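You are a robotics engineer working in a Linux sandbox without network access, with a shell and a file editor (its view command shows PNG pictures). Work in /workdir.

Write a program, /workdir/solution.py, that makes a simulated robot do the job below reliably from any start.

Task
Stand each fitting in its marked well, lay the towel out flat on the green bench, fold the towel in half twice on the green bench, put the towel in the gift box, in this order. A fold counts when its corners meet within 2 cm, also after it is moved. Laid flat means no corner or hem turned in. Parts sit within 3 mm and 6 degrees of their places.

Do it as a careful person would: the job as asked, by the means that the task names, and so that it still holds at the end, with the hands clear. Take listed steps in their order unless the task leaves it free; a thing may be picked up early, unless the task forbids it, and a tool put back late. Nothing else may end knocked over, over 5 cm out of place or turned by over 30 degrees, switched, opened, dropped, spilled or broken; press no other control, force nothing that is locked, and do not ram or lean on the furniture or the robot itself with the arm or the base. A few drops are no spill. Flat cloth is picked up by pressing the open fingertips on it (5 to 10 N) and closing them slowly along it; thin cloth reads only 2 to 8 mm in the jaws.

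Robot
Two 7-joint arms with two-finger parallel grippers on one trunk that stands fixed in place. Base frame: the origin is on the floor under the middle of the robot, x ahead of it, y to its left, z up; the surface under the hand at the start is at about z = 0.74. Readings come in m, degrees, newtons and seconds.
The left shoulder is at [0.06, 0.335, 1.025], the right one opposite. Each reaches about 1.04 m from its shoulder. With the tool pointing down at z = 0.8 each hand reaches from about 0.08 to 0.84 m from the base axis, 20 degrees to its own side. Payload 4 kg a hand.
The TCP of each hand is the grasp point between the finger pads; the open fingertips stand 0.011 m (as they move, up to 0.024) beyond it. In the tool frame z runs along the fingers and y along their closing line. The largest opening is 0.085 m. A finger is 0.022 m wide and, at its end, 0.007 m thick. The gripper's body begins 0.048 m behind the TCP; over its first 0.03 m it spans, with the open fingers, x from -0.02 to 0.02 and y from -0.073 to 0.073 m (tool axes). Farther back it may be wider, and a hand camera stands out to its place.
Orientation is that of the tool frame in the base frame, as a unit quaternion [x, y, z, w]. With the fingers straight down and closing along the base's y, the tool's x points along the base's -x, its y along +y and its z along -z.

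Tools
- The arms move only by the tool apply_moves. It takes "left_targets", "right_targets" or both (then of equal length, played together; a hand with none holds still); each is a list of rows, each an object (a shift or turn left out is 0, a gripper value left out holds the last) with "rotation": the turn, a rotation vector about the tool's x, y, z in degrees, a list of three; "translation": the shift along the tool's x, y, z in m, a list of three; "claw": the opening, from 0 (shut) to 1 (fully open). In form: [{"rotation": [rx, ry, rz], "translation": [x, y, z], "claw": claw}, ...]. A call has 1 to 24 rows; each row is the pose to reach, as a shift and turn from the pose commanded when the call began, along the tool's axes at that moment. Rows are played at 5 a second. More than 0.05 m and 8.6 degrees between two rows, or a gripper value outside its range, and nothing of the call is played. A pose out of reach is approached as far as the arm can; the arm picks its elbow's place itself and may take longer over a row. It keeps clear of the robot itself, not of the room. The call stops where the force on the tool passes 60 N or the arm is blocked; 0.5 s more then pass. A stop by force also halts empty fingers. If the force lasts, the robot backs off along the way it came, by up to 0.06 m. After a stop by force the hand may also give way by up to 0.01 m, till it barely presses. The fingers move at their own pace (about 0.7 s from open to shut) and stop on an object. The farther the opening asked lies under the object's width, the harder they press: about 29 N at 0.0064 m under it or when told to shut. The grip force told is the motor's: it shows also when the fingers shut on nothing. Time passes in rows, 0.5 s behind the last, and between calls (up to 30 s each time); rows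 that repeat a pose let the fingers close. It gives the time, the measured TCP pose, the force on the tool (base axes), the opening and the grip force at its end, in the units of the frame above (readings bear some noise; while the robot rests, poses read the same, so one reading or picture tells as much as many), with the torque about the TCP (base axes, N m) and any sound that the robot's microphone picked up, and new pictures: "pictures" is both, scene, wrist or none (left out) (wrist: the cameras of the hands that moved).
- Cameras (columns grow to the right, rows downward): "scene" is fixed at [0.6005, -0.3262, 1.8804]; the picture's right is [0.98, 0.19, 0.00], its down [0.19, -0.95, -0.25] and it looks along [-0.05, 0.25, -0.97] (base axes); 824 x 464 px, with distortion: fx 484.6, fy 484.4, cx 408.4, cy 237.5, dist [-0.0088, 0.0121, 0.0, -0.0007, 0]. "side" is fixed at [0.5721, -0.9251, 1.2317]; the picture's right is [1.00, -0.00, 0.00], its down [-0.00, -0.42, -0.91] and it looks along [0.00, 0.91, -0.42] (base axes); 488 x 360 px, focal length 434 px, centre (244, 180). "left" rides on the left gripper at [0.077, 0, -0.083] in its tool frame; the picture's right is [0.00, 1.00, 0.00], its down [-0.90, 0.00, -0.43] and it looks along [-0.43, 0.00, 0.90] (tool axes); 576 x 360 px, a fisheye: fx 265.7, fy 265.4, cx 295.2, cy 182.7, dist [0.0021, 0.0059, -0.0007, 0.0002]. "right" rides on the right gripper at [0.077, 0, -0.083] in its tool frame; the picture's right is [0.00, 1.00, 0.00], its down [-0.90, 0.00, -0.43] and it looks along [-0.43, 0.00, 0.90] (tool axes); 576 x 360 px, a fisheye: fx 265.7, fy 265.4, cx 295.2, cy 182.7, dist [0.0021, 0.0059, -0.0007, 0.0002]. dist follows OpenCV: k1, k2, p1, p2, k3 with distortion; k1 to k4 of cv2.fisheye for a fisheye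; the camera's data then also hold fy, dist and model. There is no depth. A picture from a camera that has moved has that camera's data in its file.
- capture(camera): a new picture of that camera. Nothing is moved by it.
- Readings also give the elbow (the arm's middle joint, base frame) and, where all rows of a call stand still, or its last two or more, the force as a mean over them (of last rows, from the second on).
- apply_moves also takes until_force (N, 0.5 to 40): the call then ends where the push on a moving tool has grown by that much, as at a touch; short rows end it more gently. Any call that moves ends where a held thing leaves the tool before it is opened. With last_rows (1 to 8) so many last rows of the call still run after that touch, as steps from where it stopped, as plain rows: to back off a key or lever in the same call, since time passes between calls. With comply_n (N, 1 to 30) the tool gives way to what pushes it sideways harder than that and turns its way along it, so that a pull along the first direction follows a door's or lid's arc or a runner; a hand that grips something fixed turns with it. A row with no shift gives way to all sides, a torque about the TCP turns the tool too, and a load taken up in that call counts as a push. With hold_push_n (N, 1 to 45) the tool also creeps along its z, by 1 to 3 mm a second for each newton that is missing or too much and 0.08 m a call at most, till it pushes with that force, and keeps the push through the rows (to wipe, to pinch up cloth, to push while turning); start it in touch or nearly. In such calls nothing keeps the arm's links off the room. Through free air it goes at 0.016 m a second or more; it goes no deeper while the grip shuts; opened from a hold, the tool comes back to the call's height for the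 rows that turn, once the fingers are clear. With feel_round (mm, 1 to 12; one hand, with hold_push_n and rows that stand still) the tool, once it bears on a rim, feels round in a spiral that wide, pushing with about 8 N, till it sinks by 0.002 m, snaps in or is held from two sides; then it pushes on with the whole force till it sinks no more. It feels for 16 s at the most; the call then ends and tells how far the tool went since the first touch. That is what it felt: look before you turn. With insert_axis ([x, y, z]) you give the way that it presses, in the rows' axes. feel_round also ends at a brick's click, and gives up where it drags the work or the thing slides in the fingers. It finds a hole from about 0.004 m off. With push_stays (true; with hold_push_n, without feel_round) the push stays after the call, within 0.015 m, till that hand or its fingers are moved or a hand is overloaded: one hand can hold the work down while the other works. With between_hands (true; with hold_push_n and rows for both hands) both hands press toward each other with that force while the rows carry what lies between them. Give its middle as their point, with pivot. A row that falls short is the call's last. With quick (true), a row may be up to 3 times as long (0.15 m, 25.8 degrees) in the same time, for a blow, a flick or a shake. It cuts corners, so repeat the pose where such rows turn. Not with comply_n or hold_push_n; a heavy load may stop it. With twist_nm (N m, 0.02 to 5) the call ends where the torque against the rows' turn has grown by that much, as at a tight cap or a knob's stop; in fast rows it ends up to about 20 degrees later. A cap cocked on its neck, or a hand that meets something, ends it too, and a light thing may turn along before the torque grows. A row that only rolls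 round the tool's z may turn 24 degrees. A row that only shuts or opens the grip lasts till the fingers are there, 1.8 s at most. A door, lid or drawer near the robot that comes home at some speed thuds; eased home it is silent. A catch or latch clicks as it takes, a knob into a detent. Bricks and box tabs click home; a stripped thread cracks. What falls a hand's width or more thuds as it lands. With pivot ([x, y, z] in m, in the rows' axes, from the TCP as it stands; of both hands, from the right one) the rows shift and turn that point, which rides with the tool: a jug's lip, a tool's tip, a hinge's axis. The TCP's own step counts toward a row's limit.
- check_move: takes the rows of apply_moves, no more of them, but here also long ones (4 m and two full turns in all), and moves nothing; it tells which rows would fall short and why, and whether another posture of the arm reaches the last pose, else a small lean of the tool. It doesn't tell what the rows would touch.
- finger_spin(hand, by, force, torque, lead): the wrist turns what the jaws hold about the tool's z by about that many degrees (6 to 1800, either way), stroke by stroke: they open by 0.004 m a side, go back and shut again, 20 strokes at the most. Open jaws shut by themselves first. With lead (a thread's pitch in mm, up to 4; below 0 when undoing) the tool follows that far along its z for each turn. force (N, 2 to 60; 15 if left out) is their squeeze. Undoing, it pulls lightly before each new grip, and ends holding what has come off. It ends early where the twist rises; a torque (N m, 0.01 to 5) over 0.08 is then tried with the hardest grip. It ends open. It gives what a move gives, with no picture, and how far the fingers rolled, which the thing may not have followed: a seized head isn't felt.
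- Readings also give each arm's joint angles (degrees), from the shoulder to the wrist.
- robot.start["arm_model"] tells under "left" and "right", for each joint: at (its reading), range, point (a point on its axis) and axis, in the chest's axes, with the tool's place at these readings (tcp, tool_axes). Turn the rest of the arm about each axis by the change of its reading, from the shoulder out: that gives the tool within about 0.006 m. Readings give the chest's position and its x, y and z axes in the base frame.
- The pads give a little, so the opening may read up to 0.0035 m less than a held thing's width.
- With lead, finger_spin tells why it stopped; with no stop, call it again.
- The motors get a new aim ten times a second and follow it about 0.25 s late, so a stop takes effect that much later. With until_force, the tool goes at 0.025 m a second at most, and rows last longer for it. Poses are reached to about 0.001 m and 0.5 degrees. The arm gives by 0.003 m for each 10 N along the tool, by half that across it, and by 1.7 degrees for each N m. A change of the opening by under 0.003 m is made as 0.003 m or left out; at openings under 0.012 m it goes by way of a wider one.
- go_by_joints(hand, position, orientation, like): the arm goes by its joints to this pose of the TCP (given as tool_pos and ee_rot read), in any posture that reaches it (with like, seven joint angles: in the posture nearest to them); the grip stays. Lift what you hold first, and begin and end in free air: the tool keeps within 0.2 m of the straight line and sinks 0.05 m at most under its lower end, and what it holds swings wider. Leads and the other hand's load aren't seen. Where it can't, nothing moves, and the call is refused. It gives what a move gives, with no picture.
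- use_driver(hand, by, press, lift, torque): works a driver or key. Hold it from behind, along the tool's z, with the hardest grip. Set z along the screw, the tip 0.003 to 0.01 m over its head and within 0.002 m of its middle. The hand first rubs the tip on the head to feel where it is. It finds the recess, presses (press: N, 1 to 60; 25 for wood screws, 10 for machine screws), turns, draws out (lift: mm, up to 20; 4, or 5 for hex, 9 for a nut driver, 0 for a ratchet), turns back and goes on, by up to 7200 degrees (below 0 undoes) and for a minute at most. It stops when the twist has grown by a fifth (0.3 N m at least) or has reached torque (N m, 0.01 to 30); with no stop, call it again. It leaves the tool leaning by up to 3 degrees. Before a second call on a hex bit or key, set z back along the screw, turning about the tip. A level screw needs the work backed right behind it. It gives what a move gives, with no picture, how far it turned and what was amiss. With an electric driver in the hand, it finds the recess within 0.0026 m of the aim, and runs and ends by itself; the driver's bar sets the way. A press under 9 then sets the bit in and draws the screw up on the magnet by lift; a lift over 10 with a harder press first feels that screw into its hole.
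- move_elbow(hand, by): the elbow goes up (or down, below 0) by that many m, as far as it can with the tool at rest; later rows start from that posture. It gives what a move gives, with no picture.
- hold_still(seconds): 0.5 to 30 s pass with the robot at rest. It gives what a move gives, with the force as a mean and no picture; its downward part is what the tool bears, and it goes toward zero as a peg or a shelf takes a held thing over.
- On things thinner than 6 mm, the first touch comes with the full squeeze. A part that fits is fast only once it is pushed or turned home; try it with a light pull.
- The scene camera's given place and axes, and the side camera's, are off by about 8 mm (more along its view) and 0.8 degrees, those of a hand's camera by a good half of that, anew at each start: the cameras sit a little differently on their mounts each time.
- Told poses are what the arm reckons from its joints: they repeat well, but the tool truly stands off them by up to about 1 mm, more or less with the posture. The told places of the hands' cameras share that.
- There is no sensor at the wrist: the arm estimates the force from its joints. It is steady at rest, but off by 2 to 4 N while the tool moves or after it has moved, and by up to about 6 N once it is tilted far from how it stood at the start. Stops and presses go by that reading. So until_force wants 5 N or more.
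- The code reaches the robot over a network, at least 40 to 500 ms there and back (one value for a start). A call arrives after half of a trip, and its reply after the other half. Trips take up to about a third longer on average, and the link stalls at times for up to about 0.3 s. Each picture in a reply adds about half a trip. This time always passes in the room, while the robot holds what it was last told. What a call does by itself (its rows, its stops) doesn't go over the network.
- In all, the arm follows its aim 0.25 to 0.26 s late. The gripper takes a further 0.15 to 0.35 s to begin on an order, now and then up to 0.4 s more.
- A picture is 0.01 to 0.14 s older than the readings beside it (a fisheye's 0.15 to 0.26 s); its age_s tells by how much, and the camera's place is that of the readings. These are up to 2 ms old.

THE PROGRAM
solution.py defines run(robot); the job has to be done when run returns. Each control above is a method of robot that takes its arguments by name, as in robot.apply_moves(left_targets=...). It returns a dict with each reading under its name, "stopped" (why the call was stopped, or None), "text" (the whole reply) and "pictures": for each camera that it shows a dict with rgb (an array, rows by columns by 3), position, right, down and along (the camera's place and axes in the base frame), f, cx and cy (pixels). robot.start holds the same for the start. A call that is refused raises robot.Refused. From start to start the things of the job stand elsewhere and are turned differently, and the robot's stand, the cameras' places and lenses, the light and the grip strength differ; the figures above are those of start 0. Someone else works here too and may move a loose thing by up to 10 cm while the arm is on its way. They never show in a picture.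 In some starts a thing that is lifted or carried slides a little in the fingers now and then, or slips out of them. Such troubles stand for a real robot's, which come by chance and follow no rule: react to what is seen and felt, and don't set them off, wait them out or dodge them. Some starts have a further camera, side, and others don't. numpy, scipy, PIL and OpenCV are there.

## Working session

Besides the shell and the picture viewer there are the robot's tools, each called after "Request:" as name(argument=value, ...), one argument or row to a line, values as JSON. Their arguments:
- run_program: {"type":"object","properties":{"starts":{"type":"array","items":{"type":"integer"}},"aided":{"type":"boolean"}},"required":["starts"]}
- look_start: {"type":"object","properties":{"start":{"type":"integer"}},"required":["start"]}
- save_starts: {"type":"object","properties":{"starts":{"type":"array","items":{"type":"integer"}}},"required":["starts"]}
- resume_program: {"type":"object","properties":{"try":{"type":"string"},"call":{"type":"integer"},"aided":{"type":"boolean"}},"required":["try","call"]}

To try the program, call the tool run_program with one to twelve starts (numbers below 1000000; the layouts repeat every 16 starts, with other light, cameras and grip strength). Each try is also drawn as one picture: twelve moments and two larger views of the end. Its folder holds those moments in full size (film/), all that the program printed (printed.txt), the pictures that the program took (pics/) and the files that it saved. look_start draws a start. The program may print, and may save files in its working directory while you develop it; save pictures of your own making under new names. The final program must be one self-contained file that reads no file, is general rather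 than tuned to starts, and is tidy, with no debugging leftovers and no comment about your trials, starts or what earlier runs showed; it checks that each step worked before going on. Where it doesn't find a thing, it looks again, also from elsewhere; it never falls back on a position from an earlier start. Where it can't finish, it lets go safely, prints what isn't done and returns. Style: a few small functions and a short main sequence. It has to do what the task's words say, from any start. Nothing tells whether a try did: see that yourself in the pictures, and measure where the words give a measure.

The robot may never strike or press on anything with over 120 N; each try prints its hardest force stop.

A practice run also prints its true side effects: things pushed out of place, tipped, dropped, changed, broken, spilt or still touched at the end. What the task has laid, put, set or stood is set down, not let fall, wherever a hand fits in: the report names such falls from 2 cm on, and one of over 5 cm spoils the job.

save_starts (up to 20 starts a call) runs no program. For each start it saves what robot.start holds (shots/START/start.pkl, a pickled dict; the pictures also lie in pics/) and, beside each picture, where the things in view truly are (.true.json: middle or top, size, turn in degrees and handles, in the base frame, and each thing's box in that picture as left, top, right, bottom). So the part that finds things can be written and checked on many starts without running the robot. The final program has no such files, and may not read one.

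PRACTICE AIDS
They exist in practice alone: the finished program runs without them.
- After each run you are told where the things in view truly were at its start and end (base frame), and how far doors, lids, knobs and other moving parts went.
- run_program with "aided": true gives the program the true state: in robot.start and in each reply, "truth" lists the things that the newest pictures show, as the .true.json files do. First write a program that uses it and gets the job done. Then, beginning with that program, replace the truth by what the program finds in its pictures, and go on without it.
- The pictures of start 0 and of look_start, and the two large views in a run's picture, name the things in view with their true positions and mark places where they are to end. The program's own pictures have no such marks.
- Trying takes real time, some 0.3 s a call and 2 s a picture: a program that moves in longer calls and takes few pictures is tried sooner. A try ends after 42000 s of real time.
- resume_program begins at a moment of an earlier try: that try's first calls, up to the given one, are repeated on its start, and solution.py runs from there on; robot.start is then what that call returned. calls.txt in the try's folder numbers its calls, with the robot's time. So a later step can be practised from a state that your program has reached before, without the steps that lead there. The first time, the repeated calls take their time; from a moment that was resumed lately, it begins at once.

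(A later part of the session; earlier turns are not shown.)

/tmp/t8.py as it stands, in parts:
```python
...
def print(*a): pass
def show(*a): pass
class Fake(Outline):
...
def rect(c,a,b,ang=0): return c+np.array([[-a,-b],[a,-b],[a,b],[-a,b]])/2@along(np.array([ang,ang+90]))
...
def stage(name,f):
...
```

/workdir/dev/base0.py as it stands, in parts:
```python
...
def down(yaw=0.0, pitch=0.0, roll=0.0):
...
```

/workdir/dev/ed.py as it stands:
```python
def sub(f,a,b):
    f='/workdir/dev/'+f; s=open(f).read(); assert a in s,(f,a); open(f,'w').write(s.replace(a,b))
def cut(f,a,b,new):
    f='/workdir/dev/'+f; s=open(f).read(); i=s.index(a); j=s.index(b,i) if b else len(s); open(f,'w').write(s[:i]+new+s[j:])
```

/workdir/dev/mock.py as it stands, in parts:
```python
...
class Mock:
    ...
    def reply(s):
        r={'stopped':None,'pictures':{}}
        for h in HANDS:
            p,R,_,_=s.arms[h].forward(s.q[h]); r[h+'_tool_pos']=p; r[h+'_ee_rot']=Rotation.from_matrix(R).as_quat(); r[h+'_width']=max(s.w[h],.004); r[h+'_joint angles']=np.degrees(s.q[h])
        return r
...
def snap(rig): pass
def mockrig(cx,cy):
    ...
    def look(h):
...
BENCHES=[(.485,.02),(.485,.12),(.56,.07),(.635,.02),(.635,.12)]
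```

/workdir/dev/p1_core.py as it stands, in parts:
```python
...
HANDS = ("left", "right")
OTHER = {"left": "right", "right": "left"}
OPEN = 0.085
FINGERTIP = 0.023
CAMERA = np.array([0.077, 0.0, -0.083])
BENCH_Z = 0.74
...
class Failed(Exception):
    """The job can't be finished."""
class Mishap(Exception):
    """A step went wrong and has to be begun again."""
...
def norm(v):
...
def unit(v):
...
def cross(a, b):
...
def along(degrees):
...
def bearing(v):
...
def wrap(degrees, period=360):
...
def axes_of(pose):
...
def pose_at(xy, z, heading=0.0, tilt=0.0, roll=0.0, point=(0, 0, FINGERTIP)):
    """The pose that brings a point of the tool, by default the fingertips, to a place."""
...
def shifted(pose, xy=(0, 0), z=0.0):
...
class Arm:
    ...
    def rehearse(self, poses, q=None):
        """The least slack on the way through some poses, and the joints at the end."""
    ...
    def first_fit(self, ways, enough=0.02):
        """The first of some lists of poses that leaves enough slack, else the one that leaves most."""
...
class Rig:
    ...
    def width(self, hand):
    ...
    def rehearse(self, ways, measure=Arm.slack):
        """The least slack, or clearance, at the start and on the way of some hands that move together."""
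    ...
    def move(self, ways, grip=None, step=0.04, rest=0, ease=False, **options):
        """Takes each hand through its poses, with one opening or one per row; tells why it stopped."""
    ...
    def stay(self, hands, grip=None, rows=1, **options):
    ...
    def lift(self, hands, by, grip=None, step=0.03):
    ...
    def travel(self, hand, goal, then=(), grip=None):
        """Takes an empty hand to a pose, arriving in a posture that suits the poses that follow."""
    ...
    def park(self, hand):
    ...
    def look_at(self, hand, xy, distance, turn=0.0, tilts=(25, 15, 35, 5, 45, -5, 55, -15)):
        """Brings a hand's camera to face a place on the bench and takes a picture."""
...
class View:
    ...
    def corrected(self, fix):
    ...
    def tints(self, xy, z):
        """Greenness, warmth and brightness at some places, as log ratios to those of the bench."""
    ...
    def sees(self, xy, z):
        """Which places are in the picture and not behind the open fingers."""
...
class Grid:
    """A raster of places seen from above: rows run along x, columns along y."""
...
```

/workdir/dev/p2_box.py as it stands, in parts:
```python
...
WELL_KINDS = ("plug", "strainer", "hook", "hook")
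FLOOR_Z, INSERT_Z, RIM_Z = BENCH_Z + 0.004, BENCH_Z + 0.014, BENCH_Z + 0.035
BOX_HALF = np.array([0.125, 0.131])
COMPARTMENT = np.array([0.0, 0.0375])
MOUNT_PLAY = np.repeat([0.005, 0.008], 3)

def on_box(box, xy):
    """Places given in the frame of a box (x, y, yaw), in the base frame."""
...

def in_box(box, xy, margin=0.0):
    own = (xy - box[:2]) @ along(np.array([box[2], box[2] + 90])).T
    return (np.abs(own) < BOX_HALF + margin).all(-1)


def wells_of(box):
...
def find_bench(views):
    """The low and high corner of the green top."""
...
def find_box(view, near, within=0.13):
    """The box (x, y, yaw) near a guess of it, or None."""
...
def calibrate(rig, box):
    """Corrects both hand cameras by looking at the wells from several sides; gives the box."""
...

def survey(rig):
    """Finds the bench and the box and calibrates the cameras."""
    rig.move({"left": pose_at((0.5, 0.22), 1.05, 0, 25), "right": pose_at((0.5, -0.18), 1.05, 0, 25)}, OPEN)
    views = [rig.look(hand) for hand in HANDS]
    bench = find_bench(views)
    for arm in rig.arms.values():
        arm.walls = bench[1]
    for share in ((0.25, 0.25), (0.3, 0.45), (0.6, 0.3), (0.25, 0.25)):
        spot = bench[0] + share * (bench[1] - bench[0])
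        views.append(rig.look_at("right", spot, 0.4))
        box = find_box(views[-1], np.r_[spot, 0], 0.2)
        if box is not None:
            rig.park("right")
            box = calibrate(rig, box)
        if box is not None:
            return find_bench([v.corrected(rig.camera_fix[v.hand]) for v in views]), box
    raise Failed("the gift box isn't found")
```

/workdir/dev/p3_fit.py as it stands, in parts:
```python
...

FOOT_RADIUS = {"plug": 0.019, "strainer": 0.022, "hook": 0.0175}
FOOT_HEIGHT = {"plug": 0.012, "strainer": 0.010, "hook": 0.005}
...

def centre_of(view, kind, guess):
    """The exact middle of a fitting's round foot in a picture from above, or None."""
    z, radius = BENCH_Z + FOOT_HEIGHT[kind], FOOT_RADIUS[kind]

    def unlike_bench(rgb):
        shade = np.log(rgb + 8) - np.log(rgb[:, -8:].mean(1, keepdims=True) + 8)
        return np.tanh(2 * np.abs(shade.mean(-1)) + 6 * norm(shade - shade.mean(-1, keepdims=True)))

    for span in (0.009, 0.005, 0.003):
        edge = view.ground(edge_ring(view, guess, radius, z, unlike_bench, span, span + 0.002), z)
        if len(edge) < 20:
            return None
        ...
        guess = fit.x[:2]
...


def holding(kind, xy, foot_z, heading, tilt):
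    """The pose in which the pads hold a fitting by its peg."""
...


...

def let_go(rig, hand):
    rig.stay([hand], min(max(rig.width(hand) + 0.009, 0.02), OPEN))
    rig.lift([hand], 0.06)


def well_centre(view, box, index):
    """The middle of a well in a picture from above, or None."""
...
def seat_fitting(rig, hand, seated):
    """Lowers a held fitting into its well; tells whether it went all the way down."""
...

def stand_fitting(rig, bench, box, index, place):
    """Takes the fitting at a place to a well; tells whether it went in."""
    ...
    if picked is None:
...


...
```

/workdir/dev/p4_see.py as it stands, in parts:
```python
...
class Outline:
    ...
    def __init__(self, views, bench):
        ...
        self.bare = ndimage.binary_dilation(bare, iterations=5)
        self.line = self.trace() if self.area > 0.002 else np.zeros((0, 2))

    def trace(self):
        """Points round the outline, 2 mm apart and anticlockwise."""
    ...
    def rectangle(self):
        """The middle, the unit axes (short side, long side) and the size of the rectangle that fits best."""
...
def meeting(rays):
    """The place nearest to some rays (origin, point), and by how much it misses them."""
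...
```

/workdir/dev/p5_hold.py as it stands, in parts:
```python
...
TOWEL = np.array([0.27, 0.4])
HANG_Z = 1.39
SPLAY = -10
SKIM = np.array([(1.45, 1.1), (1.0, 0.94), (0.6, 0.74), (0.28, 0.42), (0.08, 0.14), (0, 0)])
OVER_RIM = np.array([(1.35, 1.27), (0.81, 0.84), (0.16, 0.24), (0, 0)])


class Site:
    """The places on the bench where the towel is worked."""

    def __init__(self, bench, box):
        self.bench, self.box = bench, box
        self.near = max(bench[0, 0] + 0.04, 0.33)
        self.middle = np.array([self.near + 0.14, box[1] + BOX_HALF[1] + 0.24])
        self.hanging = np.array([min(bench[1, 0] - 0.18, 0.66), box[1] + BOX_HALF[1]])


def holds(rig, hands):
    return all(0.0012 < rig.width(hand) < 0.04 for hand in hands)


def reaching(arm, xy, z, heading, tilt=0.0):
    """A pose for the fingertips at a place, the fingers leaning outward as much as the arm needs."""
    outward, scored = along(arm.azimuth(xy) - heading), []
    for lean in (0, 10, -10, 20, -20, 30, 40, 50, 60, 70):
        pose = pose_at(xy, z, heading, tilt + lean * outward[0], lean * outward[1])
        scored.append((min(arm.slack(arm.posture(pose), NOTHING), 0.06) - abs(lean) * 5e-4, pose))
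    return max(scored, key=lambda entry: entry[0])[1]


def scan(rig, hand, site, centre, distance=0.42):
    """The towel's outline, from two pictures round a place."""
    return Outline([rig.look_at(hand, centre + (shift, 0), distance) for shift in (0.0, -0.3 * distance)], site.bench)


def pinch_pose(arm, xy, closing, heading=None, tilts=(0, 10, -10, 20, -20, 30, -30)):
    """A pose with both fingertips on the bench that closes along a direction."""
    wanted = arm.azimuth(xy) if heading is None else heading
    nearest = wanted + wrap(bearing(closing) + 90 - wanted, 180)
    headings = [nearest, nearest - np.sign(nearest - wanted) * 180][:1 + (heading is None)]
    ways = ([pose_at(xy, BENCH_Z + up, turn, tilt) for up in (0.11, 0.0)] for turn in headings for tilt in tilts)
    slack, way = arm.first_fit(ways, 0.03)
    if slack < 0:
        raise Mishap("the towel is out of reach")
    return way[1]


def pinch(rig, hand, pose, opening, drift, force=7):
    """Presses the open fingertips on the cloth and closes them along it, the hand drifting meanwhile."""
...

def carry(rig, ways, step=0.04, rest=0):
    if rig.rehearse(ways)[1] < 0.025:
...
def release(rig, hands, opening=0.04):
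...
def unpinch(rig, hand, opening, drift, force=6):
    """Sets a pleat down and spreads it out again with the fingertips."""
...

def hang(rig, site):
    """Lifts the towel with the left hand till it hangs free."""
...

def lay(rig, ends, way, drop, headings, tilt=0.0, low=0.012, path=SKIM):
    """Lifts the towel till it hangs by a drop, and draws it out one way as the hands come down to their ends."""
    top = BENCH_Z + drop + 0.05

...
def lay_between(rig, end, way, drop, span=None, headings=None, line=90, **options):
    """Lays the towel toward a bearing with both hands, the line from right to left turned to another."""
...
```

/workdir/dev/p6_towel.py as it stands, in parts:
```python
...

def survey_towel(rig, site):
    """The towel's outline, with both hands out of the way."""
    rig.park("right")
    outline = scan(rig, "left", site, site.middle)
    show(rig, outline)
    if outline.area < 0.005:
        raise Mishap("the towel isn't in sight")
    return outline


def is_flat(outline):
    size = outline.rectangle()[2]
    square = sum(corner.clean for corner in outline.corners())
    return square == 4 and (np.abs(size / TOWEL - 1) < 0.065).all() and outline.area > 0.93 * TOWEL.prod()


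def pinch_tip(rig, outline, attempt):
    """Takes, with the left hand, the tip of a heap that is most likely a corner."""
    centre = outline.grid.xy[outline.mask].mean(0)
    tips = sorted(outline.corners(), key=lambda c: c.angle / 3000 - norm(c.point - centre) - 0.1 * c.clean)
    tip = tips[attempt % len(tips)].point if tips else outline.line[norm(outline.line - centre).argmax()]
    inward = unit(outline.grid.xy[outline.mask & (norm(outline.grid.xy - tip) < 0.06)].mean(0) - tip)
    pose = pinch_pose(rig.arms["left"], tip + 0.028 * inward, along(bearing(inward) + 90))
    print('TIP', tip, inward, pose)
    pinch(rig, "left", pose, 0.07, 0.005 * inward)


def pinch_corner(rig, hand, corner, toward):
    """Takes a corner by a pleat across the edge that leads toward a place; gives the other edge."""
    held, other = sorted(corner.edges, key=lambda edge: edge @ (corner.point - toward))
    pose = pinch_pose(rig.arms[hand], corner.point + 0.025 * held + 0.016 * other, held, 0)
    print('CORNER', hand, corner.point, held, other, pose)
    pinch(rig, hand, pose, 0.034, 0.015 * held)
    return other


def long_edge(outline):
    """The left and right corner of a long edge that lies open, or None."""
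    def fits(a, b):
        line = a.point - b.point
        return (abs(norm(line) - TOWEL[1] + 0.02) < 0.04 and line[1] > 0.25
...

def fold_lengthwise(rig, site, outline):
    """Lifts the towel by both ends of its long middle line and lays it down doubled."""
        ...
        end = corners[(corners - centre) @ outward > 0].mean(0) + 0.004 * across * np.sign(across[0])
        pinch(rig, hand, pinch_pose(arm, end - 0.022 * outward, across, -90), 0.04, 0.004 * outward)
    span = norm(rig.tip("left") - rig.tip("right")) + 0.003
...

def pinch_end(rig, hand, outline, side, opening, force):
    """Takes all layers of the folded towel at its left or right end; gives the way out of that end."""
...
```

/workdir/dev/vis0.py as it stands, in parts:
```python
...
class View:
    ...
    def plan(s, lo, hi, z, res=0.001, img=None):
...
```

View /tmp/a.png

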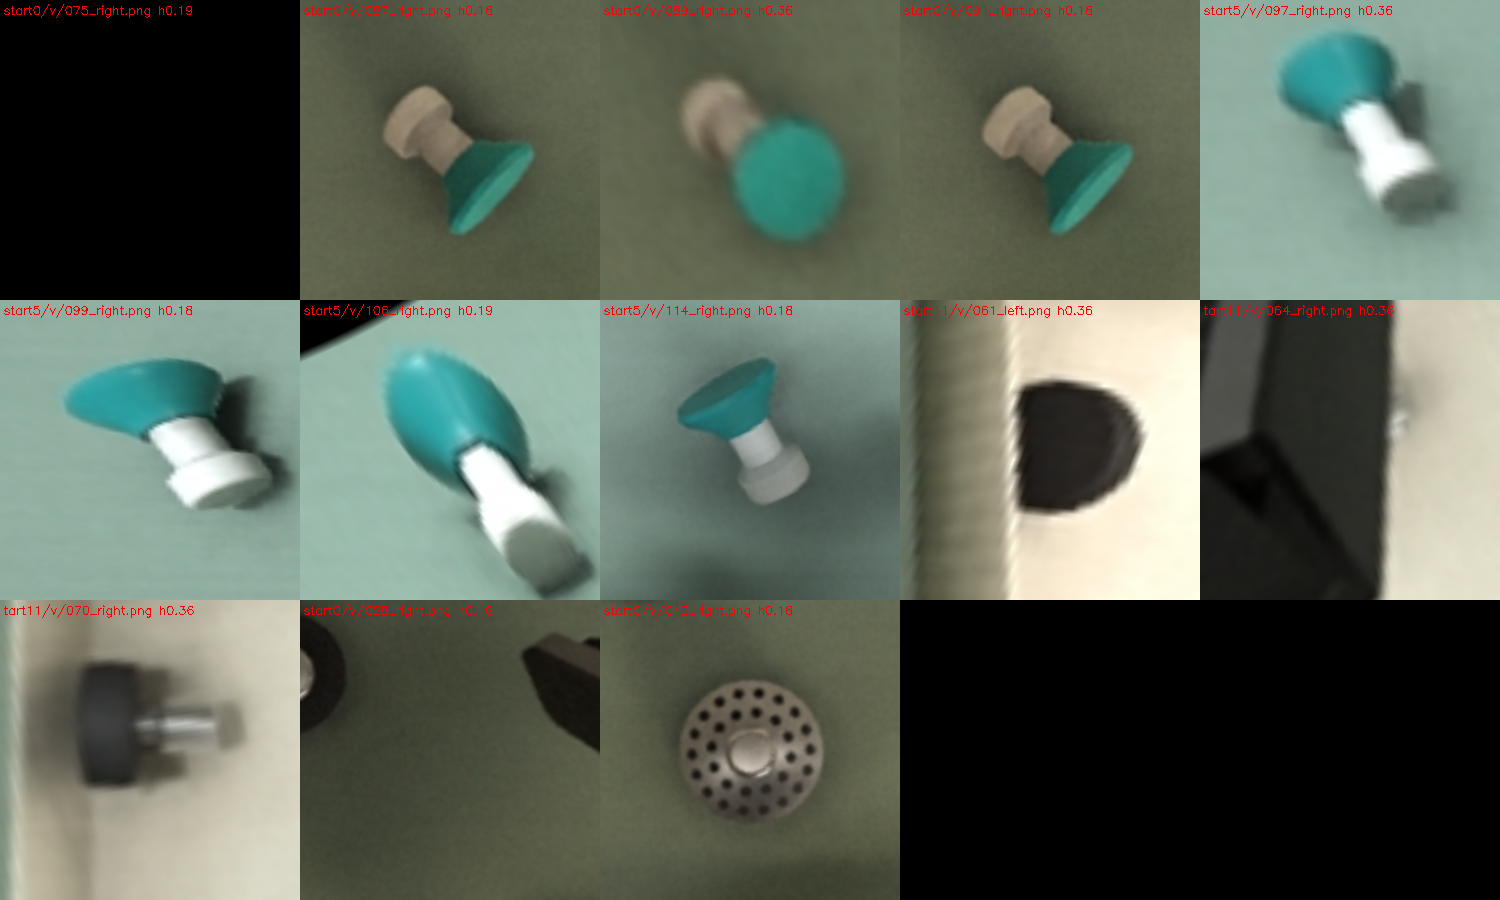

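```bash
cd /workdir; grep -h 'pick_fitting' runs/008_start1/log.txt | grep -v 'w8[45]\|w4[12]' | cut -c1-100 | awk 'NR%2==0'; python3 - <<'E'
import sys; sys.path.insert(0,'/workdir/dev')
from ed import *
# ---- box / site
cut('p2_box.py','def survey(rig):',None,'''class Site:
    """The bench, the box, and the places where the towel is worked."""

    def __init__(self, bench, box):
        self.bench, self.box = bench, box

    @property
    def middle(self):
        return np.array([max(self.bench[0, 0] + 0.18, 0.47), min(self.box[1] + 0.37, self.bench[1, 1] - 0.26)])

    @property
    def hanging(self):
        return np.array([min(self.bench[1, 0] - 0.18, 0.66), self.middle[1] - 0.24])


def survey(rig):
    """Finds the bench and the box and calibrates the cameras."""
    rig.move({"left": pose_at((0.5, 0.22), 1.05, 0, 25), "right": pose_at((0.5, -0.18), 1.05, 0, 25)}, OPEN)
    views = [rig.look(hand) for hand in HANDS]
    bench = find_bench(views)
    for arm in rig.arms.values():
        arm.walls = bench[1]
    for share in ((0.25, 0.25), (0.3, 0.45), (0.6, 0.3), (0.25, 0.25)):
        spot = bench[0] + share * (bench[1] - bench[0])
        views.append(rig.look_at("right", spot, 0.4))
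        box = find_box(views[-1], np.r_[spot, 0], 0.2)
        if box is not None:
            rig.park("right")
            box = calibrate(rig, box)
        if box is not None:
            return Site(find_bench([view.corrected(rig.camera_fix[view.hand]) for view in views]), box)
    raise Failed("the gift box isn't found")


def follow_box(rig, site):
    """Looks whether the box has been moved, and notes its new place."""
    rig.park("left")
    for turn in (0, -50, 50):
        box = find_box(rig.look_at("right", site.box[:2], 0.36, turn), site.box)
        if box is not None:
            print('BOX', box, site.box)
            if norm(box[:2] - site.box[:2]) > 0.006 or abs(box[2] - site.box[2]) > 4:
                site.box = box
            return
    raise Failed("the gift box isn't found again")
''')
sub('p2_box.py','''def in_box(box, xy, margin=0.0):
    own = (xy - box[:2]) @ along(np.array([box[2], box[2] + 90])).T
    return (np.abs(own) < BOX_HALF + margin).all(-1)
''','''def from_box(box, xy):
    return (xy - box[:2]) @ along(np.array([box[2], box[2] + 90])).T


def in_box(box, xy, margin=0.0):
    return (np.abs(from_box(box, xy)) < BOX_HALF + margin).all(-1)


def in_compartment(box, xy, margin=0.0):
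    return (np.abs(from_box(box, xy) - COMPARTMENT) < COMPARTMENT_HALF + margin).all(-1)
''')
sub('p2_box.py','COMPARTMENT = np.array([0.0, 0.0375])\n','COMPARTMENT, COMPARTMENT_HALF = np.array([0.0, 0.0375]), np.array([0.121, 0.0895])\n')
cut('p5_hold.py','class Site:','def holds','')
# ---- fittings
cut('p3_fit.py','FOOT_RADIUS =','def centre_of','''Shape = collections.namedtuple("Shape", "foot_radius foot_height grip_height dip profile")
SHAPES = {
    "plug": Shape(0.019, 0.012, 0.028, 28, ((0, 19), (12, 19), (13, 6), (27, 6), (28, 8), (34, 8))),
    "strainer": Shape(0.022, 0.010, 0.029, 22, ((0, 22), (3, 22), (10, 14), (11, 6), (29, 6), (30, 8), (36, 8))),
    "hook": Shape(0.0175, 0.005, 0.032, 12, ((0, 17.5), (2, 17.5), (13, 7), (28, 7), (29, 11), (38, 11)))}
PAD = (0, 0, 0.017)
CARRY = 0.046


def unlike_top(greenness, warmth, light):
    """Where a picture shows neither the bench nor a shadow on it, and where it shows a hook's foot."""
    teal = (greenness > 0.12) & (warmth < -0.2)
    return (greenness < -0.06) | teal | (light < -1.0), teal


def find_fittings(view, site):
    """The kind and rough place of each fitting that is loose on the bench."""
    grid, z = Grid(site.bench[0] + 0.012, site.bench[1] - 0.012, 0.0015), BENCH_Z + 0.012
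    greenness, warmth, light = view.tints(grid.xy, z)
    unseen = ndimage.binary_dilation(~view.sees(grid.xy, z), iterations=2)
    blocked = in_box(site.box, grid.xy, 0.003) | ndimage.binary_dilation(warmth > 0.6, iterations=4)
    blocked |= in_box(site.box, view.position[:2] + (grid.xy - view.position[:2])
                      * (view.position[2] - RIM_Z) / (view.position[2] - z), 0.003)
    odd, teal = unlike_top(greenness, warmth, light)
    odd = ndimage.binary_fill_holes(ndimage.binary_closing(odd & ~blocked, iterations=2))
    labels, count = ndimage.label(ndimage.binary_opening(odd, iterations=4))
    found = []
    for blob in (labels == label for label in range(1, count + 1)):
        if 0.0004 < blob.sum() * grid.cell ** 2 < 0.004 and not unseen[blob].any():
            darkest, dark, brightest = np.percentile(light[blob], [10, 30, 95])
            if teal[blob].mean() > 0.08:
                found.append(("hook", (grid.xy[blob].mean(0) + grid.xy[blob & teal].mean(0)) / 2))
            elif darkest < -0.15 and brightest > darkest + 0.3:
                found.append(("plug" if dark < -0.62 else "strainer", grid.xy[blob].mean(0)))
    return found


''')
sub('p3_fit.py','z, radius = BENCH_Z + FOOT_HEIGHT[kind], FOOT_RADIUS[kind]','z, radius = BENCH_Z + SHAPES[kind].foot_height, SHAPES[kind].foot_radius')
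cut('p3_fit.py','def holding','def let_go','''def silhouette(kind, way, dip):
    """How a fitting looks from above, in mm round its head, the head dipping toward a bearing."""
    heights, radii = np.transpose(SHAPES[kind].profile)
    picture, (level, steep) = np.zeros((91, 91), np.uint8), along(dip)
    for height in np.arange(0, heights[-1] + 0.5, 0.5):
        radius = np.interp(height, heights, radii)
        middle = 45 + (height - heights[-1] + 4) * level * along(way)
        cv2.ellipse(picture, (tuple(middle[::-1]), (2 * radius, 2 * radius * steep + 1), -way), 1, -1)
    return picture.astype(np.float32)


def head_of(view, kind, guess):
    """The place of a tipped fitting's head and its bearing from the foot, or None if it stands."""
    grid = Grid(guess - 0.075, guess + 0.075, 0.001)
    odd = unlike_top(*view.tints(grid.xy, BENCH_Z + 0.013))[0] & (norm(grid.xy - guess) < 0.036)
    fits = []
    for way, dip in [(0, 90)] + [(way, SHAPES[kind].dip) for way in range(0, 360, 6)]:
        match = cv2.matchTemplate(odd.astype(np.float32), silhouette(kind, way, dip), cv2.TM_CCOEFF_NORMED)
        fits.append((match.max(), dip, grid.place(np.unravel_index(match.argmax(), match.shape)) + 0.045, way))
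    score, dip, head, way = max(fits, key=lambda fit: fit[0])
    print('HEAD', kind, score, fits[0][0], dip, head, way)
    return (head, way) if score > 0.55 and dip < 90 else None


def holding(kind, xy, foot_z, heading, tilt):
    """The pose in which the pads hold a fitting by its head."""
    return pose_at(xy, foot_z + SHAPES[kind].grip_height, heading, tilt, point=PAD)


def grip_head(rig, hand, pose):
    """Comes down round a fitting's head and closes on it; tells whether it is held."""
    rig.move({hand: shifted(pose, z=0.03)}, 0.042, rest=1)
    if rig.move({hand: pose}, step=0.005, until_force=8):
        return False
    rig.move({hand: pose})
    rig.stay([hand], [0.03, 0.02, 0.0], rows=3)
    return 0.007 < rig.width(hand) < 0.026


def set_upright(rig, hand, kind, head, way):
    """Takes a tipped fitting by its head and tilts the hand till the foot is down."""
    arm = rig.arms[hand]
    azimuth = arm.azimuth(head)
    turns = sorted((wrap(way - azimuth) + extra for extra in (0, 10, -10, 360, -360)), key=lambda turn: abs(turn) // 170)
    slack, (above, down, *swing, standing) = arm.first_fit(
        [*(pose_at(head, BENCH_Z + up, azimuth + turn, tilt, point=PAD) for up in (0.1, 0.012, 0.05)),
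         *(holding(kind, head, BENCH_Z + up, azimuth + end, min(tilt + 80, 65)) for up in (0.018, 0.002))]
        for tilt in (-25, -12, 0, 12) for turn in turns for end in (0, 45 * np.sign(turn)))
    if slack < 0:
        raise Mishap(f"the tipped {kind} is out of reach")
    rig.travel(hand, above, [down, *swing, standing], OPEN)
    if grip_head(rig, hand, down) and not rig.move({hand: swing}, step=0.015):
        rig.move({hand: standing}, step=0.003, until_force=6)
    rig.stay([hand], [0.03, 0.045], rows=2)
    rig.lift([hand], 0.07)


def round_box(box, place, well):
    """The stations of a way to a well that keeps a carried fitting over the bench, beside the box."""
    (x, y), (far, side) = from_box(box, place), BOX_HALF + 0.05
    corners = [(far, side)] * int(y > BOX_HALF[1] and x < far) + [(far, -side)] * int(y > -BOX_HALF[1])
    return on_box(box, corners + [(from_box(box, well)[0] - 0.02, -side)])


def plan_carry(rig, site, kind, place, well):
    """A hand and its poses: looking at the fitting, gripping, carrying, before the well, over it, in it."""
    def ways(arm):
        for swing in (0, -30, 30, -60, 60, -90, 90, -120, 120, -150, 150):
            for tilt in (25, 35, 15, 45):
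                first, second = arm.azimuth(place), arm.azimuth(well) + swing
                stations = [place, *round_box(site.box, place, well), well - 0.05 * along(second), well]
                headings = [*np.linspace(first, second, len(stations) - 2), second, second]
                yield [pose_at(place, BENCH_Z + 0.18, first, tilt, point=CAMERA),
                       holding(kind, place, BENCH_Z, first, tilt),
                       *(holding(kind, xy, BENCH_Z + CARRY, heading, tilt) for xy, heading in zip(stations, headings)),
                       holding(kind, well, FLOOR_Z, second, tilt)]

    plans = []
    for hand in ("right", "left"):
        rig.park(OTHER[hand])
        plans.append((*rig.arms[hand].first_fit(ways(rig.arms[hand])), hand))
        if plans[-1][0] >= 0.012:
            break
    slack, poses, hand = max(plans, key=lambda plan: plan[0])
    if slack < 0:
        raise Mishap(f"the {kind} is out of reach")
    return hand, poses


def pick_fitting(rig, site, kind, place, well):
    """Follows a fitting if it was moved, rights it if it tipped, and lifts it; gives the hand and its poses."""
    for _ in range(6):
        hand, poses = plan_carry(rig, site, kind, place, well)
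        rig.park(OTHER[hand])
        rig.travel(hand, poses[0], poses[1:], OPEN)
        view = rig.look(hand)
        near = [xy for name, xy in find_fittings(view, site) if norm(xy - place) < (0.15 if name == kind else 0.02)]
        if not near:
            break
        place = min(near, key=lambda xy: norm(xy - place))
        if norm(place - view.position[:2]) > 0.02:
            continue
        centre = centre_of(view, kind, place)
        if centre is not None:
            poses[1:3] = [holding(kind, centre, BENCH_Z + up, *poses[1][3:5]) for up in (0, CARRY)]
            if grip_head(rig, hand, poses[1]) and not rig.move({hand: poses[2]}, step=0.015):
                return hand, poses[1:]
            let_go(rig, hand)
        elif tipped := head_of(view, kind, place):
            set_upright(rig, hand, kind, *tipped)
        else:
            break
    raise Mishap(f"the {kind} wasn't picked up")


''')
cut('p3_fit.py','def stand_fitting(',None,'''def stand_fitting(rig, site, index, place):
    """Takes the fitting at a place to a well, or back to where it stood if it won't go in."""
    kind, well = WELL_KINDS[index], wells_of(site.box)[index]
    hand, (gripped, *route, over, seated) = pick_fitting(rig, site, kind, place, well)
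    if not rig.move({hand: route}, step=0.03):
        centre = well_centre(rig.look(hand), site.box, index)
        print("well", None if centre is None else (centre - well) * 1000)
        if centre is not None and not rig.move({hand: shifted(over, centre - well)}, step=0.02):
            if seat_fitting(rig, hand, shifted(seated, centre - well)):
                let_go(rig, hand)
                return
    if rig.width(hand) > 0.007:
        rig.lift([hand], over[2] - rig.pose(hand)[2])
        if not rig.move({hand: [*route[::-1], shifted(gripped, z=0.012)]}, step=0.025):
            rig.move({hand: shifted(gripped, z=-0.002)}, step=0.002, until_force=6)
    let_go(rig, hand)
    follow_box(rig, site)
    raise Mishap(f"the {kind} didn't get into its well")


def stand_fittings(rig, site):
    lookouts = itertools.cycle([("right", (0.68, 0.3)), ("right", (0.45, 0.1)), ("left", (0.6, 0.6)), ("left", (0.3, 0.6))])
    known = []
    for index, kind in enumerate(WELL_KINDS):
        for _ in range(20):
            which = [i for i, (name, _) in enumerate(known) if name == kind]
            try:
                if which:
                    stand_fitting(rig, site, index, known.pop(which[0])[1])
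                    break
                hand, share = next(lookouts)
                rig.park(OTHER[hand])
                known = find_fittings(rig.look_at(hand, site.bench[0] + share * np.ptp(site.bench, axis=0), 0.36), site)
                print('KNOWN', known)
            except Mishap as mishap:
                print("MISHAP", mishap)
        else:
            raise Failed(f"the {kind} isn't in its well")
''')
# ---- holding
cut('p5_hold.py','def pinch(','def carry','''def pinch(rig, hand, pose, opening, drift, force=7, step=0.0):
    """Presses the open fingertips down and closes them along the cloth, the hand drifting meanwhile.

    At the edge of a stack the hand leans, so that the finger behind slides a step lower, on the bench.
    """
    def stance(tip, share=0.0, up=0.0):
        lean = np.sign(drift @ along(pose[3] + 90)) * step / max(opening * (1 - share) + 0.007, 0.042)
        return pose_at(tip[:2] + share * drift, tip[2] + up, *pose[3:5], np.degrees(lean))

    aim = pose[:3] + axes_of(pose)[:, 2] * FINGERTIP
    rig.travel(hand, stance(aim, up=0.11), [stance(aim)], opening)
    rig.move({hand: stance(aim, up=0.035)}, opening, step=0.025, rest=1)
    rig.move({hand: stance(aim, up=-0.012)}, step=0.005, until_force=6)
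    touch, shares = rig.tip(hand), np.r_[0, 0, np.linspace(0, 1, 9)]
    rig.move({hand: [stance(touch, share) for share in shares]}, opening * (1 - np.r_[shares[1:], 1]), hold_push_n=force)
    if rig.width(hand) > 0.03:
        rig.stay([hand], 0.0, hold_push_n=force)
    rig.move({hand: pose_at(rig.tip(hand), rig.tip(hand)[2] + 0.008, *pose[3:5])})
    if not holds(rig, [hand]):
        raise Mishap("the pinch took no cloth")


''')
cut('p5_hold.py','def hang(','def lay(','''def hang(rig, site, hand):
    """Lifts the towel with one hand till it hangs free."""
    arm, tip = rig.arms[hand], rig.tip(hand)
    start, end = np.r_[tip[:2], max(tip[2], 1.05), rig.pose(hand)[3]], np.r_[site.hanging, HANG_Z, arm.azimuth(site.hanging)]
    stations = np.linspace(start, end, 4) if tip[2] < 1.05 else [end]
    carry(rig, {hand: [reaching(arm, station[:2], *station[2:]) for station in stations]})


def facing(arm, place, back=0.0, aside=0.0, tilt=80):
    """A pose with the fingers nearly level, for taking cloth that hangs at a place."""
    heading = arm.azimuth(place) - 45 * arm.side
    xy = place[:2] - back * along(heading) - aside * arm.side * along(heading + 90)
    return pose_at(xy, place[2], heading, tilt, point=(0, 0, 0.008))


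def find_lowest(rig, hand, guess):
    """The lowest tip of the hanging towel from two sides, or None."""
    rays, under = [], rig.tip(OTHER[hand])[:2]
    for aside, up in ((-0.045, 0.0), (0.045, 0.03)):
        rig.move({hand: facing(rig.arms[hand], guess + (0, 0, up), 0.12, aside)})
        rays.append(hanging_tips(rig.look(hand), guess[:2]))
    met = [meeting(pair) for pair in itertools.product(*rays)]
    print('LOWEST', [(p.round(3).tolist(), round(m * 1000)) for p, m in met])
    met = [(place[2] + 5 * miss, place) for place, miss in met if miss < 0.008 and norm(place[:2] - under) < 0.16]
    return min(met, key=lambda entry: entry[0])[1] if met else None


def take_lowest(rig, hand):
    """Takes the lowest tip of the towel that hangs from the other hand; gives the span between the hands."""
    arm, upper = rig.arms[hand], OTHER[hand]
    guess = np.r_[rig.tip(upper)[:2], 1.0]
    rig.travel(hand, facing(arm, guess, 0.12, -0.045), grip=OPEN)
    for attempt in range(6):
        tip = find_lowest(rig, hand, guess)
        if tip is None or tip[2] > 1.08:
            if rig.tip(upper)[2] > 1.2:
                carry(rig, {upper: shifted(rig.pose(upper), z=-0.08)})
            continue
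        settled, guess = norm(tip - guess) < 0.02 or attempt > 3, np.r_[tip[:2], max(tip[2], 0.88)]
        if settled:
            rig.move({hand: [facing(arm, guess + (0, 0, 0.022), back) for back in (0.07, 0)]}, step=0.02, rest=1)
            snap(rig)
            rig.stay([hand], 0.0)
            if holds(rig, [hand]):
                return norm(rig.tip(upper) - rig.tip(hand))
            rig.move({hand: facing(arm, guess, 0.12)}, OPEN)
    raise Mishap("the hanging corner wasn't caught")


def half_level(rig, lower, span):
    """Where the fingertips go to turn the cloth between an upper and a lower hand half way to level."""
    middle, slope = (rig.tip("left") + rig.tip("right")) / 2, 35 if lower == "right" else -35
    return {hand: middle + arm.side * span / 2 * np.r_[0, along(slope)] for hand, arm in rig.arms.items()}


def hand_over(rig, site, lower, span):
    """Brings both hands to one height, and lets the towel hang from the one that was the lower."""
    upper, places = OTHER[lower], half_level(rig, lower, 0.9 * span)
    level = {hand: np.r_[site.hanging + (0, arm.side * min(0.4 * span, 0.1)), 1.27] for hand, arm in rig.arms.items()}
    carry(rig, {hand: [facing(arm, place[hand], tilt=65) for place in (places, level)] for hand, arm in rig.arms.items()})
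    snap(rig)
    rig.stay([upper], OPEN)
    rig.move({upper: [facing(rig.arms[upper], level[upper] - (0, 0, down), 0.08) for down in (0.02, 0.25)]})
    hang(rig, site, lower)


''')
cut('p6_towel.py','def survey_towel','def fold_lengthwise','''def survey_towel(rig, site):
    """The towel's outline, with both hands out of the way."""
    rig.park("right")
    outline = scan(rig, "left", site, site.middle)
    show(rig, outline)
    return outline


def has_size(outline, size, under, over):
    """Whether an outline is a full rectangle of about some size."""
    if outline.area < 0.9 * size.prod():
        return False
    found = outline.rectangle()[2]
    return (found > size - under).all() and (found < size + over).all() and abs(outline.area / found.prod() - 1) < 0.05


def is_flat(outline):
    return has_size(outline, TOWEL, (0.012, 0.022), 0.012) and sum(corner.clean for corner in outline.corners()) == 4


def pinch_tip(rig, hand, outline, tip):
    """Takes a narrow tip of the towel by closing across it."""
    inward = unit(outline.grid.xy[outline.mask & (norm(outline.grid.xy - tip) < 0.06)].mean(0) - tip)
    pose = pinch_pose(rig.arms[hand], tip + 0.028 * inward, along(bearing(inward) + 90))
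    print('TIP', tip, inward, pose)
    pinch(rig, hand, pose, 0.07, 0.005 * inward)


def pinch_corner(rig, hand, corner, toward):
    """Takes a corner by a pleat across the edge that leads toward a place."""
    held, other = sorted(corner.edges, key=lambda edge: edge @ (corner.point - toward))
    pose = pinch_pose(rig.arms[hand], corner.point + 0.025 * held + 0.016 * other, held, 0)
    print('CORNER', hand, corner.point, held, other, pose)
    pinch(rig, hand, pose, 0.034, 0.015 * held)


def open_edge(outline, last):
    """The corners, by hand, of a long edge with no cloth over it, rather not the one laid last; or None."""
    found = []
    for corner, partner in itertools.permutations(outline.corners(), 2):
        line = partner.point - corner.point
        edge = max(corner.edges, key=lambda way: way @ line)
        if corner.clean and 0.33 < norm(line) < 0.425 and abs(line[1]) > 0.24 and edge @ unit(line) > 0.9:
            seam = outline.seam(corner.point + 0.1 * edge, edge)
            print('EDGE?', corner.point, partner.point, round(partner.angle), partner.clean, 'seam %.0f' % (seam * 1e4))
            merit = norm(line) + 0.05 * partner.clean + 0.3 * abs(corner.point[0] + line[0] / 2 - last)
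            found.append((merit + (seam > 0.0065), (corner, partner)[::-1 if line[1] > 0 else 1]))
    merit, pair = max(found, key=lambda entry: entry[0], default=(0, None))
    return dict(zip(HANDS, pair)) if merit > 1 else None


def spread_by_edge(rig, site, outline, corners):
    """Lifts the towel by the corners of a long edge and draws it out; gives where along x that edge ends."""
    square = [hand for hand, corner in corners.items() if corner.clean or 70 < corner.angle < 115]
    for hand, corner in corners.items():
        if hand in square:
            pinch_corner(rig, hand, corner, corners[OTHER[hand]].point)
        else:
            pinch_tip(rig, hand, outline, corner.point)
    left, right = (corner.point for corner in corners.values())
    away = cross(left - right, outline.middle - right) > 0
    span = norm(rig.tip("left") - rig.tip("right"))
    if len(square) == 2:
        span = min(span + 0.025, TOWEL[1] - 0.082)
    print('EDGE', away, norm(rig.tip("left") - rig.tip("right")), span)
    end = site.middle + (0.15 if away else -0.135, 0)
    lay_between(rig, end, 0 if away else 180, 0.25, span)
    for hand, arm in rig.arms.items():
        if hand in square:
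            unpinch(rig, hand, 0.04, (0, 0.02 * arm.side))
        else:
            release(rig, [hand])
    return end[0]


def spread_heap(rig, site, outline, attempt):
    """Hangs the towel from hand to hand till two opposite corners are held, and lays it down by them."""
    tips = sorted(outline.corners(), key=lambda c: c.angle / 3000 - norm(c.point - outline.middle) - 0.1 * c.clean)
    tips = [corner.point for corner in tips[:2]] + [outline.line[norm(outline.line - outline.middle).argmax()]]
    pinch_tip(rig, "left", outline, tips[attempt % len(tips)])
    hang(rig, site, "left")
    for turn, lower in enumerate(("right", "left") * 2):
        span = take_lowest(rig, lower) - 0.005
        print('SPAN', span)
        if span > 0.405 - 0.01 * turn or turn == 3:
            break
        hand_over(rig, site, lower, span)
    places = half_level(rig, lower, span)
    carry(rig, {hand: reaching(arm, places[hand][:2], places[hand][2], arm.azimuth(places[hand]))
                for hand, arm in rig.arms.items()})
    lay_between(rig, site.middle + (0.13, -0.01), 0, 0.23, span, {"left": -35, "right": 35}, low=0.025)
    release(rig, HANDS)


def fetch_towel(rig, site):
    """Brings the towel back to the free part of the bench from wherever it lies."""
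    rig.park("left")
    for spot in (site.box[:2], site.hanging, site.box[:2] + (0.25, 0)):
        outline = scan(rig, "right", site, spot)
        free = in_compartment(site.box, outline.grid.xy, -0.045) | ~in_box(site.box, outline.grid.xy, 0.045)
        depth = ndimage.distance_transform_edt(outline.mask) * outline.grid.cell * free
        if depth.max() > 0.01:
            place = outline.grid.place(np.unravel_index(depth.argmax(), depth.shape))
            pinch(rig, "right", pinch_pose(rig.arms["right"], place, along(90)), 0.07, np.zeros(2), 10)
            lay(rig, {"right": site.middle - (0.06, 0.05)}, along(180), 0.2, {"right": 45}, low=0.03, path=HIGH)
            release(rig, ["right"], 0.06)
            return
    raise Mishap("the towel isn't in sight")


def recover(rig, site):
    """Sets down what the hands still hold, and opens them."""
    for hand in HANDS:
        if not holds(rig, [hand]):
            rig.stay([hand], OPEN)
            rig.lift([hand], max(0.9 - rig.tip(hand)[2], 0.0))
            rig.park(hand)
    held = [hand for hand in HANDS if holds(rig, [hand])]
    if held and max(rig.tip(hand)[2] for hand in held) > 0.8:
        span = norm(rig.tip("left") - rig.tip("right")) if len(held) > 1 else 0.0
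        for z in (1.2, BENCH_Z + 0.04):
            rig.move({hand: reaching(rig.arms[hand], site.middle + (0, rig.arms[hand].side * span / 2), z,
                                     rig.arms[hand].azimuth(site.middle)) for hand in held})
    if held:
        release(rig, held)


def lay_flat(rig, site):
    """Spreads the towel till it lies flat; gives its outline."""
    relays, last = None, site.middle[0]
    for attempt in range(24):
        try:
            outline = survey_towel(rig, site)
            if is_flat(outline):
                return outline
            if rig.reply['clock'] > CUT: break
            if outline.area < 0.01 or in_box(site.box, outline.line, -0.01).any():
                fetch_towel(rig, site)
                continue
            worth = relays == 0 or outline.area > 0.6 * TOWEL.prod() and (relays or 0) < 5
            corners = worth and open_edge(outline, last)
            if corners:
                relays = (relays or 0) + 1
                last = spread_by_edge(rig, site, outline, corners)
            else:
                relays = None
                spread_heap(rig, site, outline, attempt // 2)
                relays = 0
        except Mishap as e:
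            print('MISHAP', e); snap(rig)
            recover(rig, site)
    raise Failed("the towel isn't flat")


''')
sub('p5_hold.py','SPLAY = -10\n','')
sub('p5_hold.py','OVER_RIM =','HIGH = np.array([(1.0, 2.2), (1.0, 1.0), (0, 0)])\nOVER_RIM =')
sub('p5_hold.py','top = BENCH_Z + drop + 0.05','top = BENCH_Z + max(drop + 0.05, drop * path[0, 1])')
sub('p4_see.py','''        self.line = self.trace() if self.area > 0.002 else np.zeros((0, 2))
''','''        self.line = self.trace() if self.area > 0.002 else np.zeros((0, 2))
        self.middle = self.grid.xy[self.mask].sum(0) / max(self.mask.sum(), 1)
''')
sub('p6_towel.py','end - 0.022 * outward, across, -90)','end - 0.022 * outward, along(bearing(across) + SKEW), -90)')
cut('p6_towel.py','def pinch_end',None,'''def pinch_end(rig, hand, outline, side, opening, step):
    """Takes all layers of the folded towel at its left or right end; gives the way out of that end."""
    centre, (_, length), size = outline.rectangle()
    outward = length * np.sign(length[1]) * side
    place = centre + (size[1] / 2 - opening / 2 + 0.008) * outward
    pinch(rig, hand, pinch_pose(rig.arms[hand], place, outward, 0), opening, -0.45 * opening * outward, 11, step)
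    return outward


def fold_across(rig, site, outline):
    """Carries the left end of the doubled towel over to the right end."""
    outward = pinch_end(rig, "left", outline, 1, 0.06, 0.007)
    start = rig.pose("left")
    way = (2 * (outline.rectangle()[0] - rig.tip("left")[:2]) @ outward + 0.011) * outward
    snap(rig)
    arc = ((0.05, 0.03), (0.5, 0.125), (0.85, 0.065), (1, 0.016))
    carry(rig, {"left": [shifted(start, share * way, up) for share, up in arc]}, 0.02)
    snap(rig)
    rig.stay(["left"], 0.04)
    end = rig.pose("left")
    rig.move({"left": [shifted(end, -0.06 * outward, 0.003), shifted(end, -0.07 * outward, 0.08)]}, step=0.012)


def box_towel(rig, site, outline):
    """Lifts the folded towel by its open end and lays it into the compartment."""
    follow_box(rig, site)
    pinch_end(rig, "right", outline, -1, 0.08, 0.013)
    snap(rig)
    way = along(site.box[2] + 180)
    end = on_box(site.box, COMPARTMENT - (0.035, 0))
    lay(rig, {"right": end}, way, 0.15, {"right": site.box[2] - 90}, low=0.022, path=OVER_RIM)
    rig.move({"right": [shifted(rig.pose("right"), 0.025 * share * way) for share in (0.3, 0.6, 1, 1)]}, [0.035, 0.05, 0.065])
    snap(rig)
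    rig.lift(["right"], 0.09)
''')
E
cat > /tmp/t9.py <<'E'
__name__='x'
exec(open('/tmp/t8.py').read())
CUT=1e9; SKEW=12
Fake.middle=property(lambda s:s.grid.xy[s.mask].mean(0)); Fake.seam=lambda s,*a:1
follow_box=lambda rig,site:(rig.park('left'),rig.look_at('right',site.box[:2],.36))
for cx,cy in [BENCHES[int(k)] for k in sys.argv[1]]:
    m,rig,site=mockrig(cx,cy); builtins.print(cx,cy); B=m.bench
    if 'h' in sys.argv[2]:
      for Ls in ([.15,.3,.36,.43],[.25,.43],[.43]):
        st={'k':0,'up':'left'}
        def hanging_tips(v,u):
            up='left' if rig.tip('left')[2]>rig.tip('right')[2] else 'right'
            if up!=st['up']: st['k']+=1; st['up']=up
            return [(v.position,rig.tip(up)+(.01,-.02,-Ls[st['k']]-.02))]
        NEXT=lambda:Fake(rect(site.middle+(.05,0),.15,.15,20),B)
        stage('heap%s'%Ls,lambda:spread_heap(rig,site,survey_towel(rig,site),0))
    if 'e' in sys.argv[2]:
      for sg in (1,-1):
        g=site.middle+(.13,-.01); NEXT=lambda:Fake([g+(0,-.23*sg),g+(0,.23*sg),g+(-.21,.085*sg)][::sg],B)
        stage('W',lambda:(lambda o:spread_by_edge(rig,site,o,open_edge(o,.5)))(survey_towel(rig,site)))
      for ang in (-15,15):
        NEXT=lambda:Fake(rect(site.middle,.27,.4,ang),B)
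        stage('edge',lambda:(lambda o:spread_by_edge(rig,site,o,open_edge(o,.5+ang*.01)))(survey_towel(rig,site)))
    if 'f' in sys.argv[2]:
      NEXT=lambda:Fake(rect(site.middle,.27,.4,5),B)
      stage('fold1',lambda:fold_lengthwise(rig,site,survey_towel(rig,site)))
      NEXT=lambda:Fake(rect(site.middle,.135,.4,3),B)
      stage('fold2',lambda:fold_across(rig,site,survey_towel(rig,site)))
      NEXT=lambda:Fake(rect(site.middle-(0,.1),.135,.2,5),B)
      stage('box',lambda:(lambda o:(box_towel(rig,site,o),rig.park('left'),scan(rig,'right',site,site.box[:2],.33),rig.park('right')))(survey_towel(rig,site)))
      NEXT=lambda:Fake(rect(site.box[:2]+(0,.04),.2,.135,5),B)
      stage('fetch',lambda:(survey_towel(rig,site),fetch_towel(rig,site)))
    if 'u' in sys.argv[2]:
      rig.park('left')
      for p,w in ((np.array((cx+.2,cy-.05)),20),(np.array((cx+.2,cy-.3)),180),(np.array((cx+.05,cy-.38)),-100),(np.array((cx+.05,cy)),130)):
        stage('upright',lambda:set_upright(rig,'right','plug',p,w))
        for i in (0,3):
            h,ps=plan_carry(rig,site,'plug',p,wells_of(site.box)[i]); builtins.print('     ',h,'%.3f'%rig.arms[h].rehearse(ps)[0],ps[-1][3:5].round(),len(ps))
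E
sed -i 's/max(s.w\[h\],.004)/max(s.w[h],.008)/' dev/mock.py
(timeout 550 python3 /tmp/t9.py 0 hefu > /tmp/o0 2>&1 &  timeout 550 python3 /tmp/t9.py 4 hefu > /tmp/o4 2>&1; wait); cut -c1-200 /tmp/o0 /tmp/o4
```

```text
31 71s(6) pick_fitting<stand_fitting R 0.7398 -0.2322 0.8288 h9 t25 r-0 w15.6 F0,1,-1  
46 95s(5) pick_fitting<stand_fitting R 0.6436 -0.0801 0.8318 h24 t15 r0 w13.6 F1,-0,-2  
61 119s(5) pick_fitting<stand_fitting R 0.7048 -0.3219 0.8340 h1 t15 r-0 w22.0 F1,-1,-1  
76 143s(5) pick_fitting<stand_fitting R 0.7233 -0.1244 0.8339 h17 t15 r-0 w22.0 F0,-1,-1  
0.485 0.02
  MISHAP heap[0.15, 0.3, 0.36, 0.43] a move would leave an arm no room ['spread_heap', 'hand_over', 'move']
   heap[0.15, 0.3, 0.36, 0.43] t 63 0.040 hand_over<spread_heap
    hand_over<spread_heap 0.004 jump10 ('l', [-18, 42, -11, 106, -86, 72, 147])
   heap[0.25, 0.43] t 86 0.004 hand_over<spread_heap
   heap[0.43] t 55 0.041 lift<release
   W t 51 0.059 lay<lay_between
   W t 49 0.014 lay<lay_between
   edge t 52 0.040 travel<pinch
   edge t 52 0.048 pinch<pinch_corner
   fold1 t 37 0.065 lay<lay_between
   fold2 t 27 0.031 pinch<pinch_end
   box t 40 0.026 travel<look_at
   fetch t 33 0.034 travel<pinch
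   upright t 17 0.014 travel<set_upright
      right 0.029 [103.  35.] 8
      right 0.027 [-53.  25.] 8
   upright t 29 0.028 travel<set_upright
      right 0.029 [103.  35.] 8
      right 0.027 [-53.  25.] 8
   upright t 19 0.036 lift<set_upright
      right 0.045 [133.  25.] 7
      right 0.026 [-23.  15.] 7
   upright t 43 0.038 travel<set_upright
      right 0.029 [103.  35.] 8
      right 0.026 [-23.  15.] 8
0.635 0.12
  MISHAP heap[0.15, 0.3, 0.36, 0.43] a move would leave an arm no room ['spread_heap', 'hand_over', 'move']
   heap[0.15, 0.3, 0.36, 0.43] t 65 0.033 recover<stage
   heap[0.25, 0.43] t 86 0.029 hand_over<spread_heap
   heap[0.43] t 63 0.041 lay<lay_between
   W t 51 0.043 travel<pinch
   W t 48 0.013 lay<lay_between
   edge t 57 0.051 travel<look_at
   edge t 54 0.048 pinch<pinch_corner
   fold1 t 38 0.067 lift<release
   fold2 t 32 0.031 pinch<pinch_end
   box t 41 0.053 travel<look_at
   fetch t 32 0.041 lift<release
  MISHAP upright the tipped plug is out of reach ['set_upright']
   upright t 7 0.030 lift<recover
      right 0.057 [83. 35.] 8
      right 0.048 [16. 35.] 8
  MISHAP upright the tipped plug is out of reach ['set_upright']
   upright t 3 0.131 lift<recover
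      right 0.036 [83. 25.] 8
      right 0.036 [16. 25.] 8
   upright t 20 0.081 lift<set_upright
      right 0.032 [53. 15.] 7
      right 0.087 [16. 25.] 7
  MISHAP upright the tipped plug is out of reach ['set_upright']
    travel<park 0.019 jump41 ('r', [95, 8, 112, 105, 169, -69, -160])
   upright t 14 0.019 travel<park
      right 0.032 [53. 15.] 8
      right 0.086 [16. 25.] 8
```

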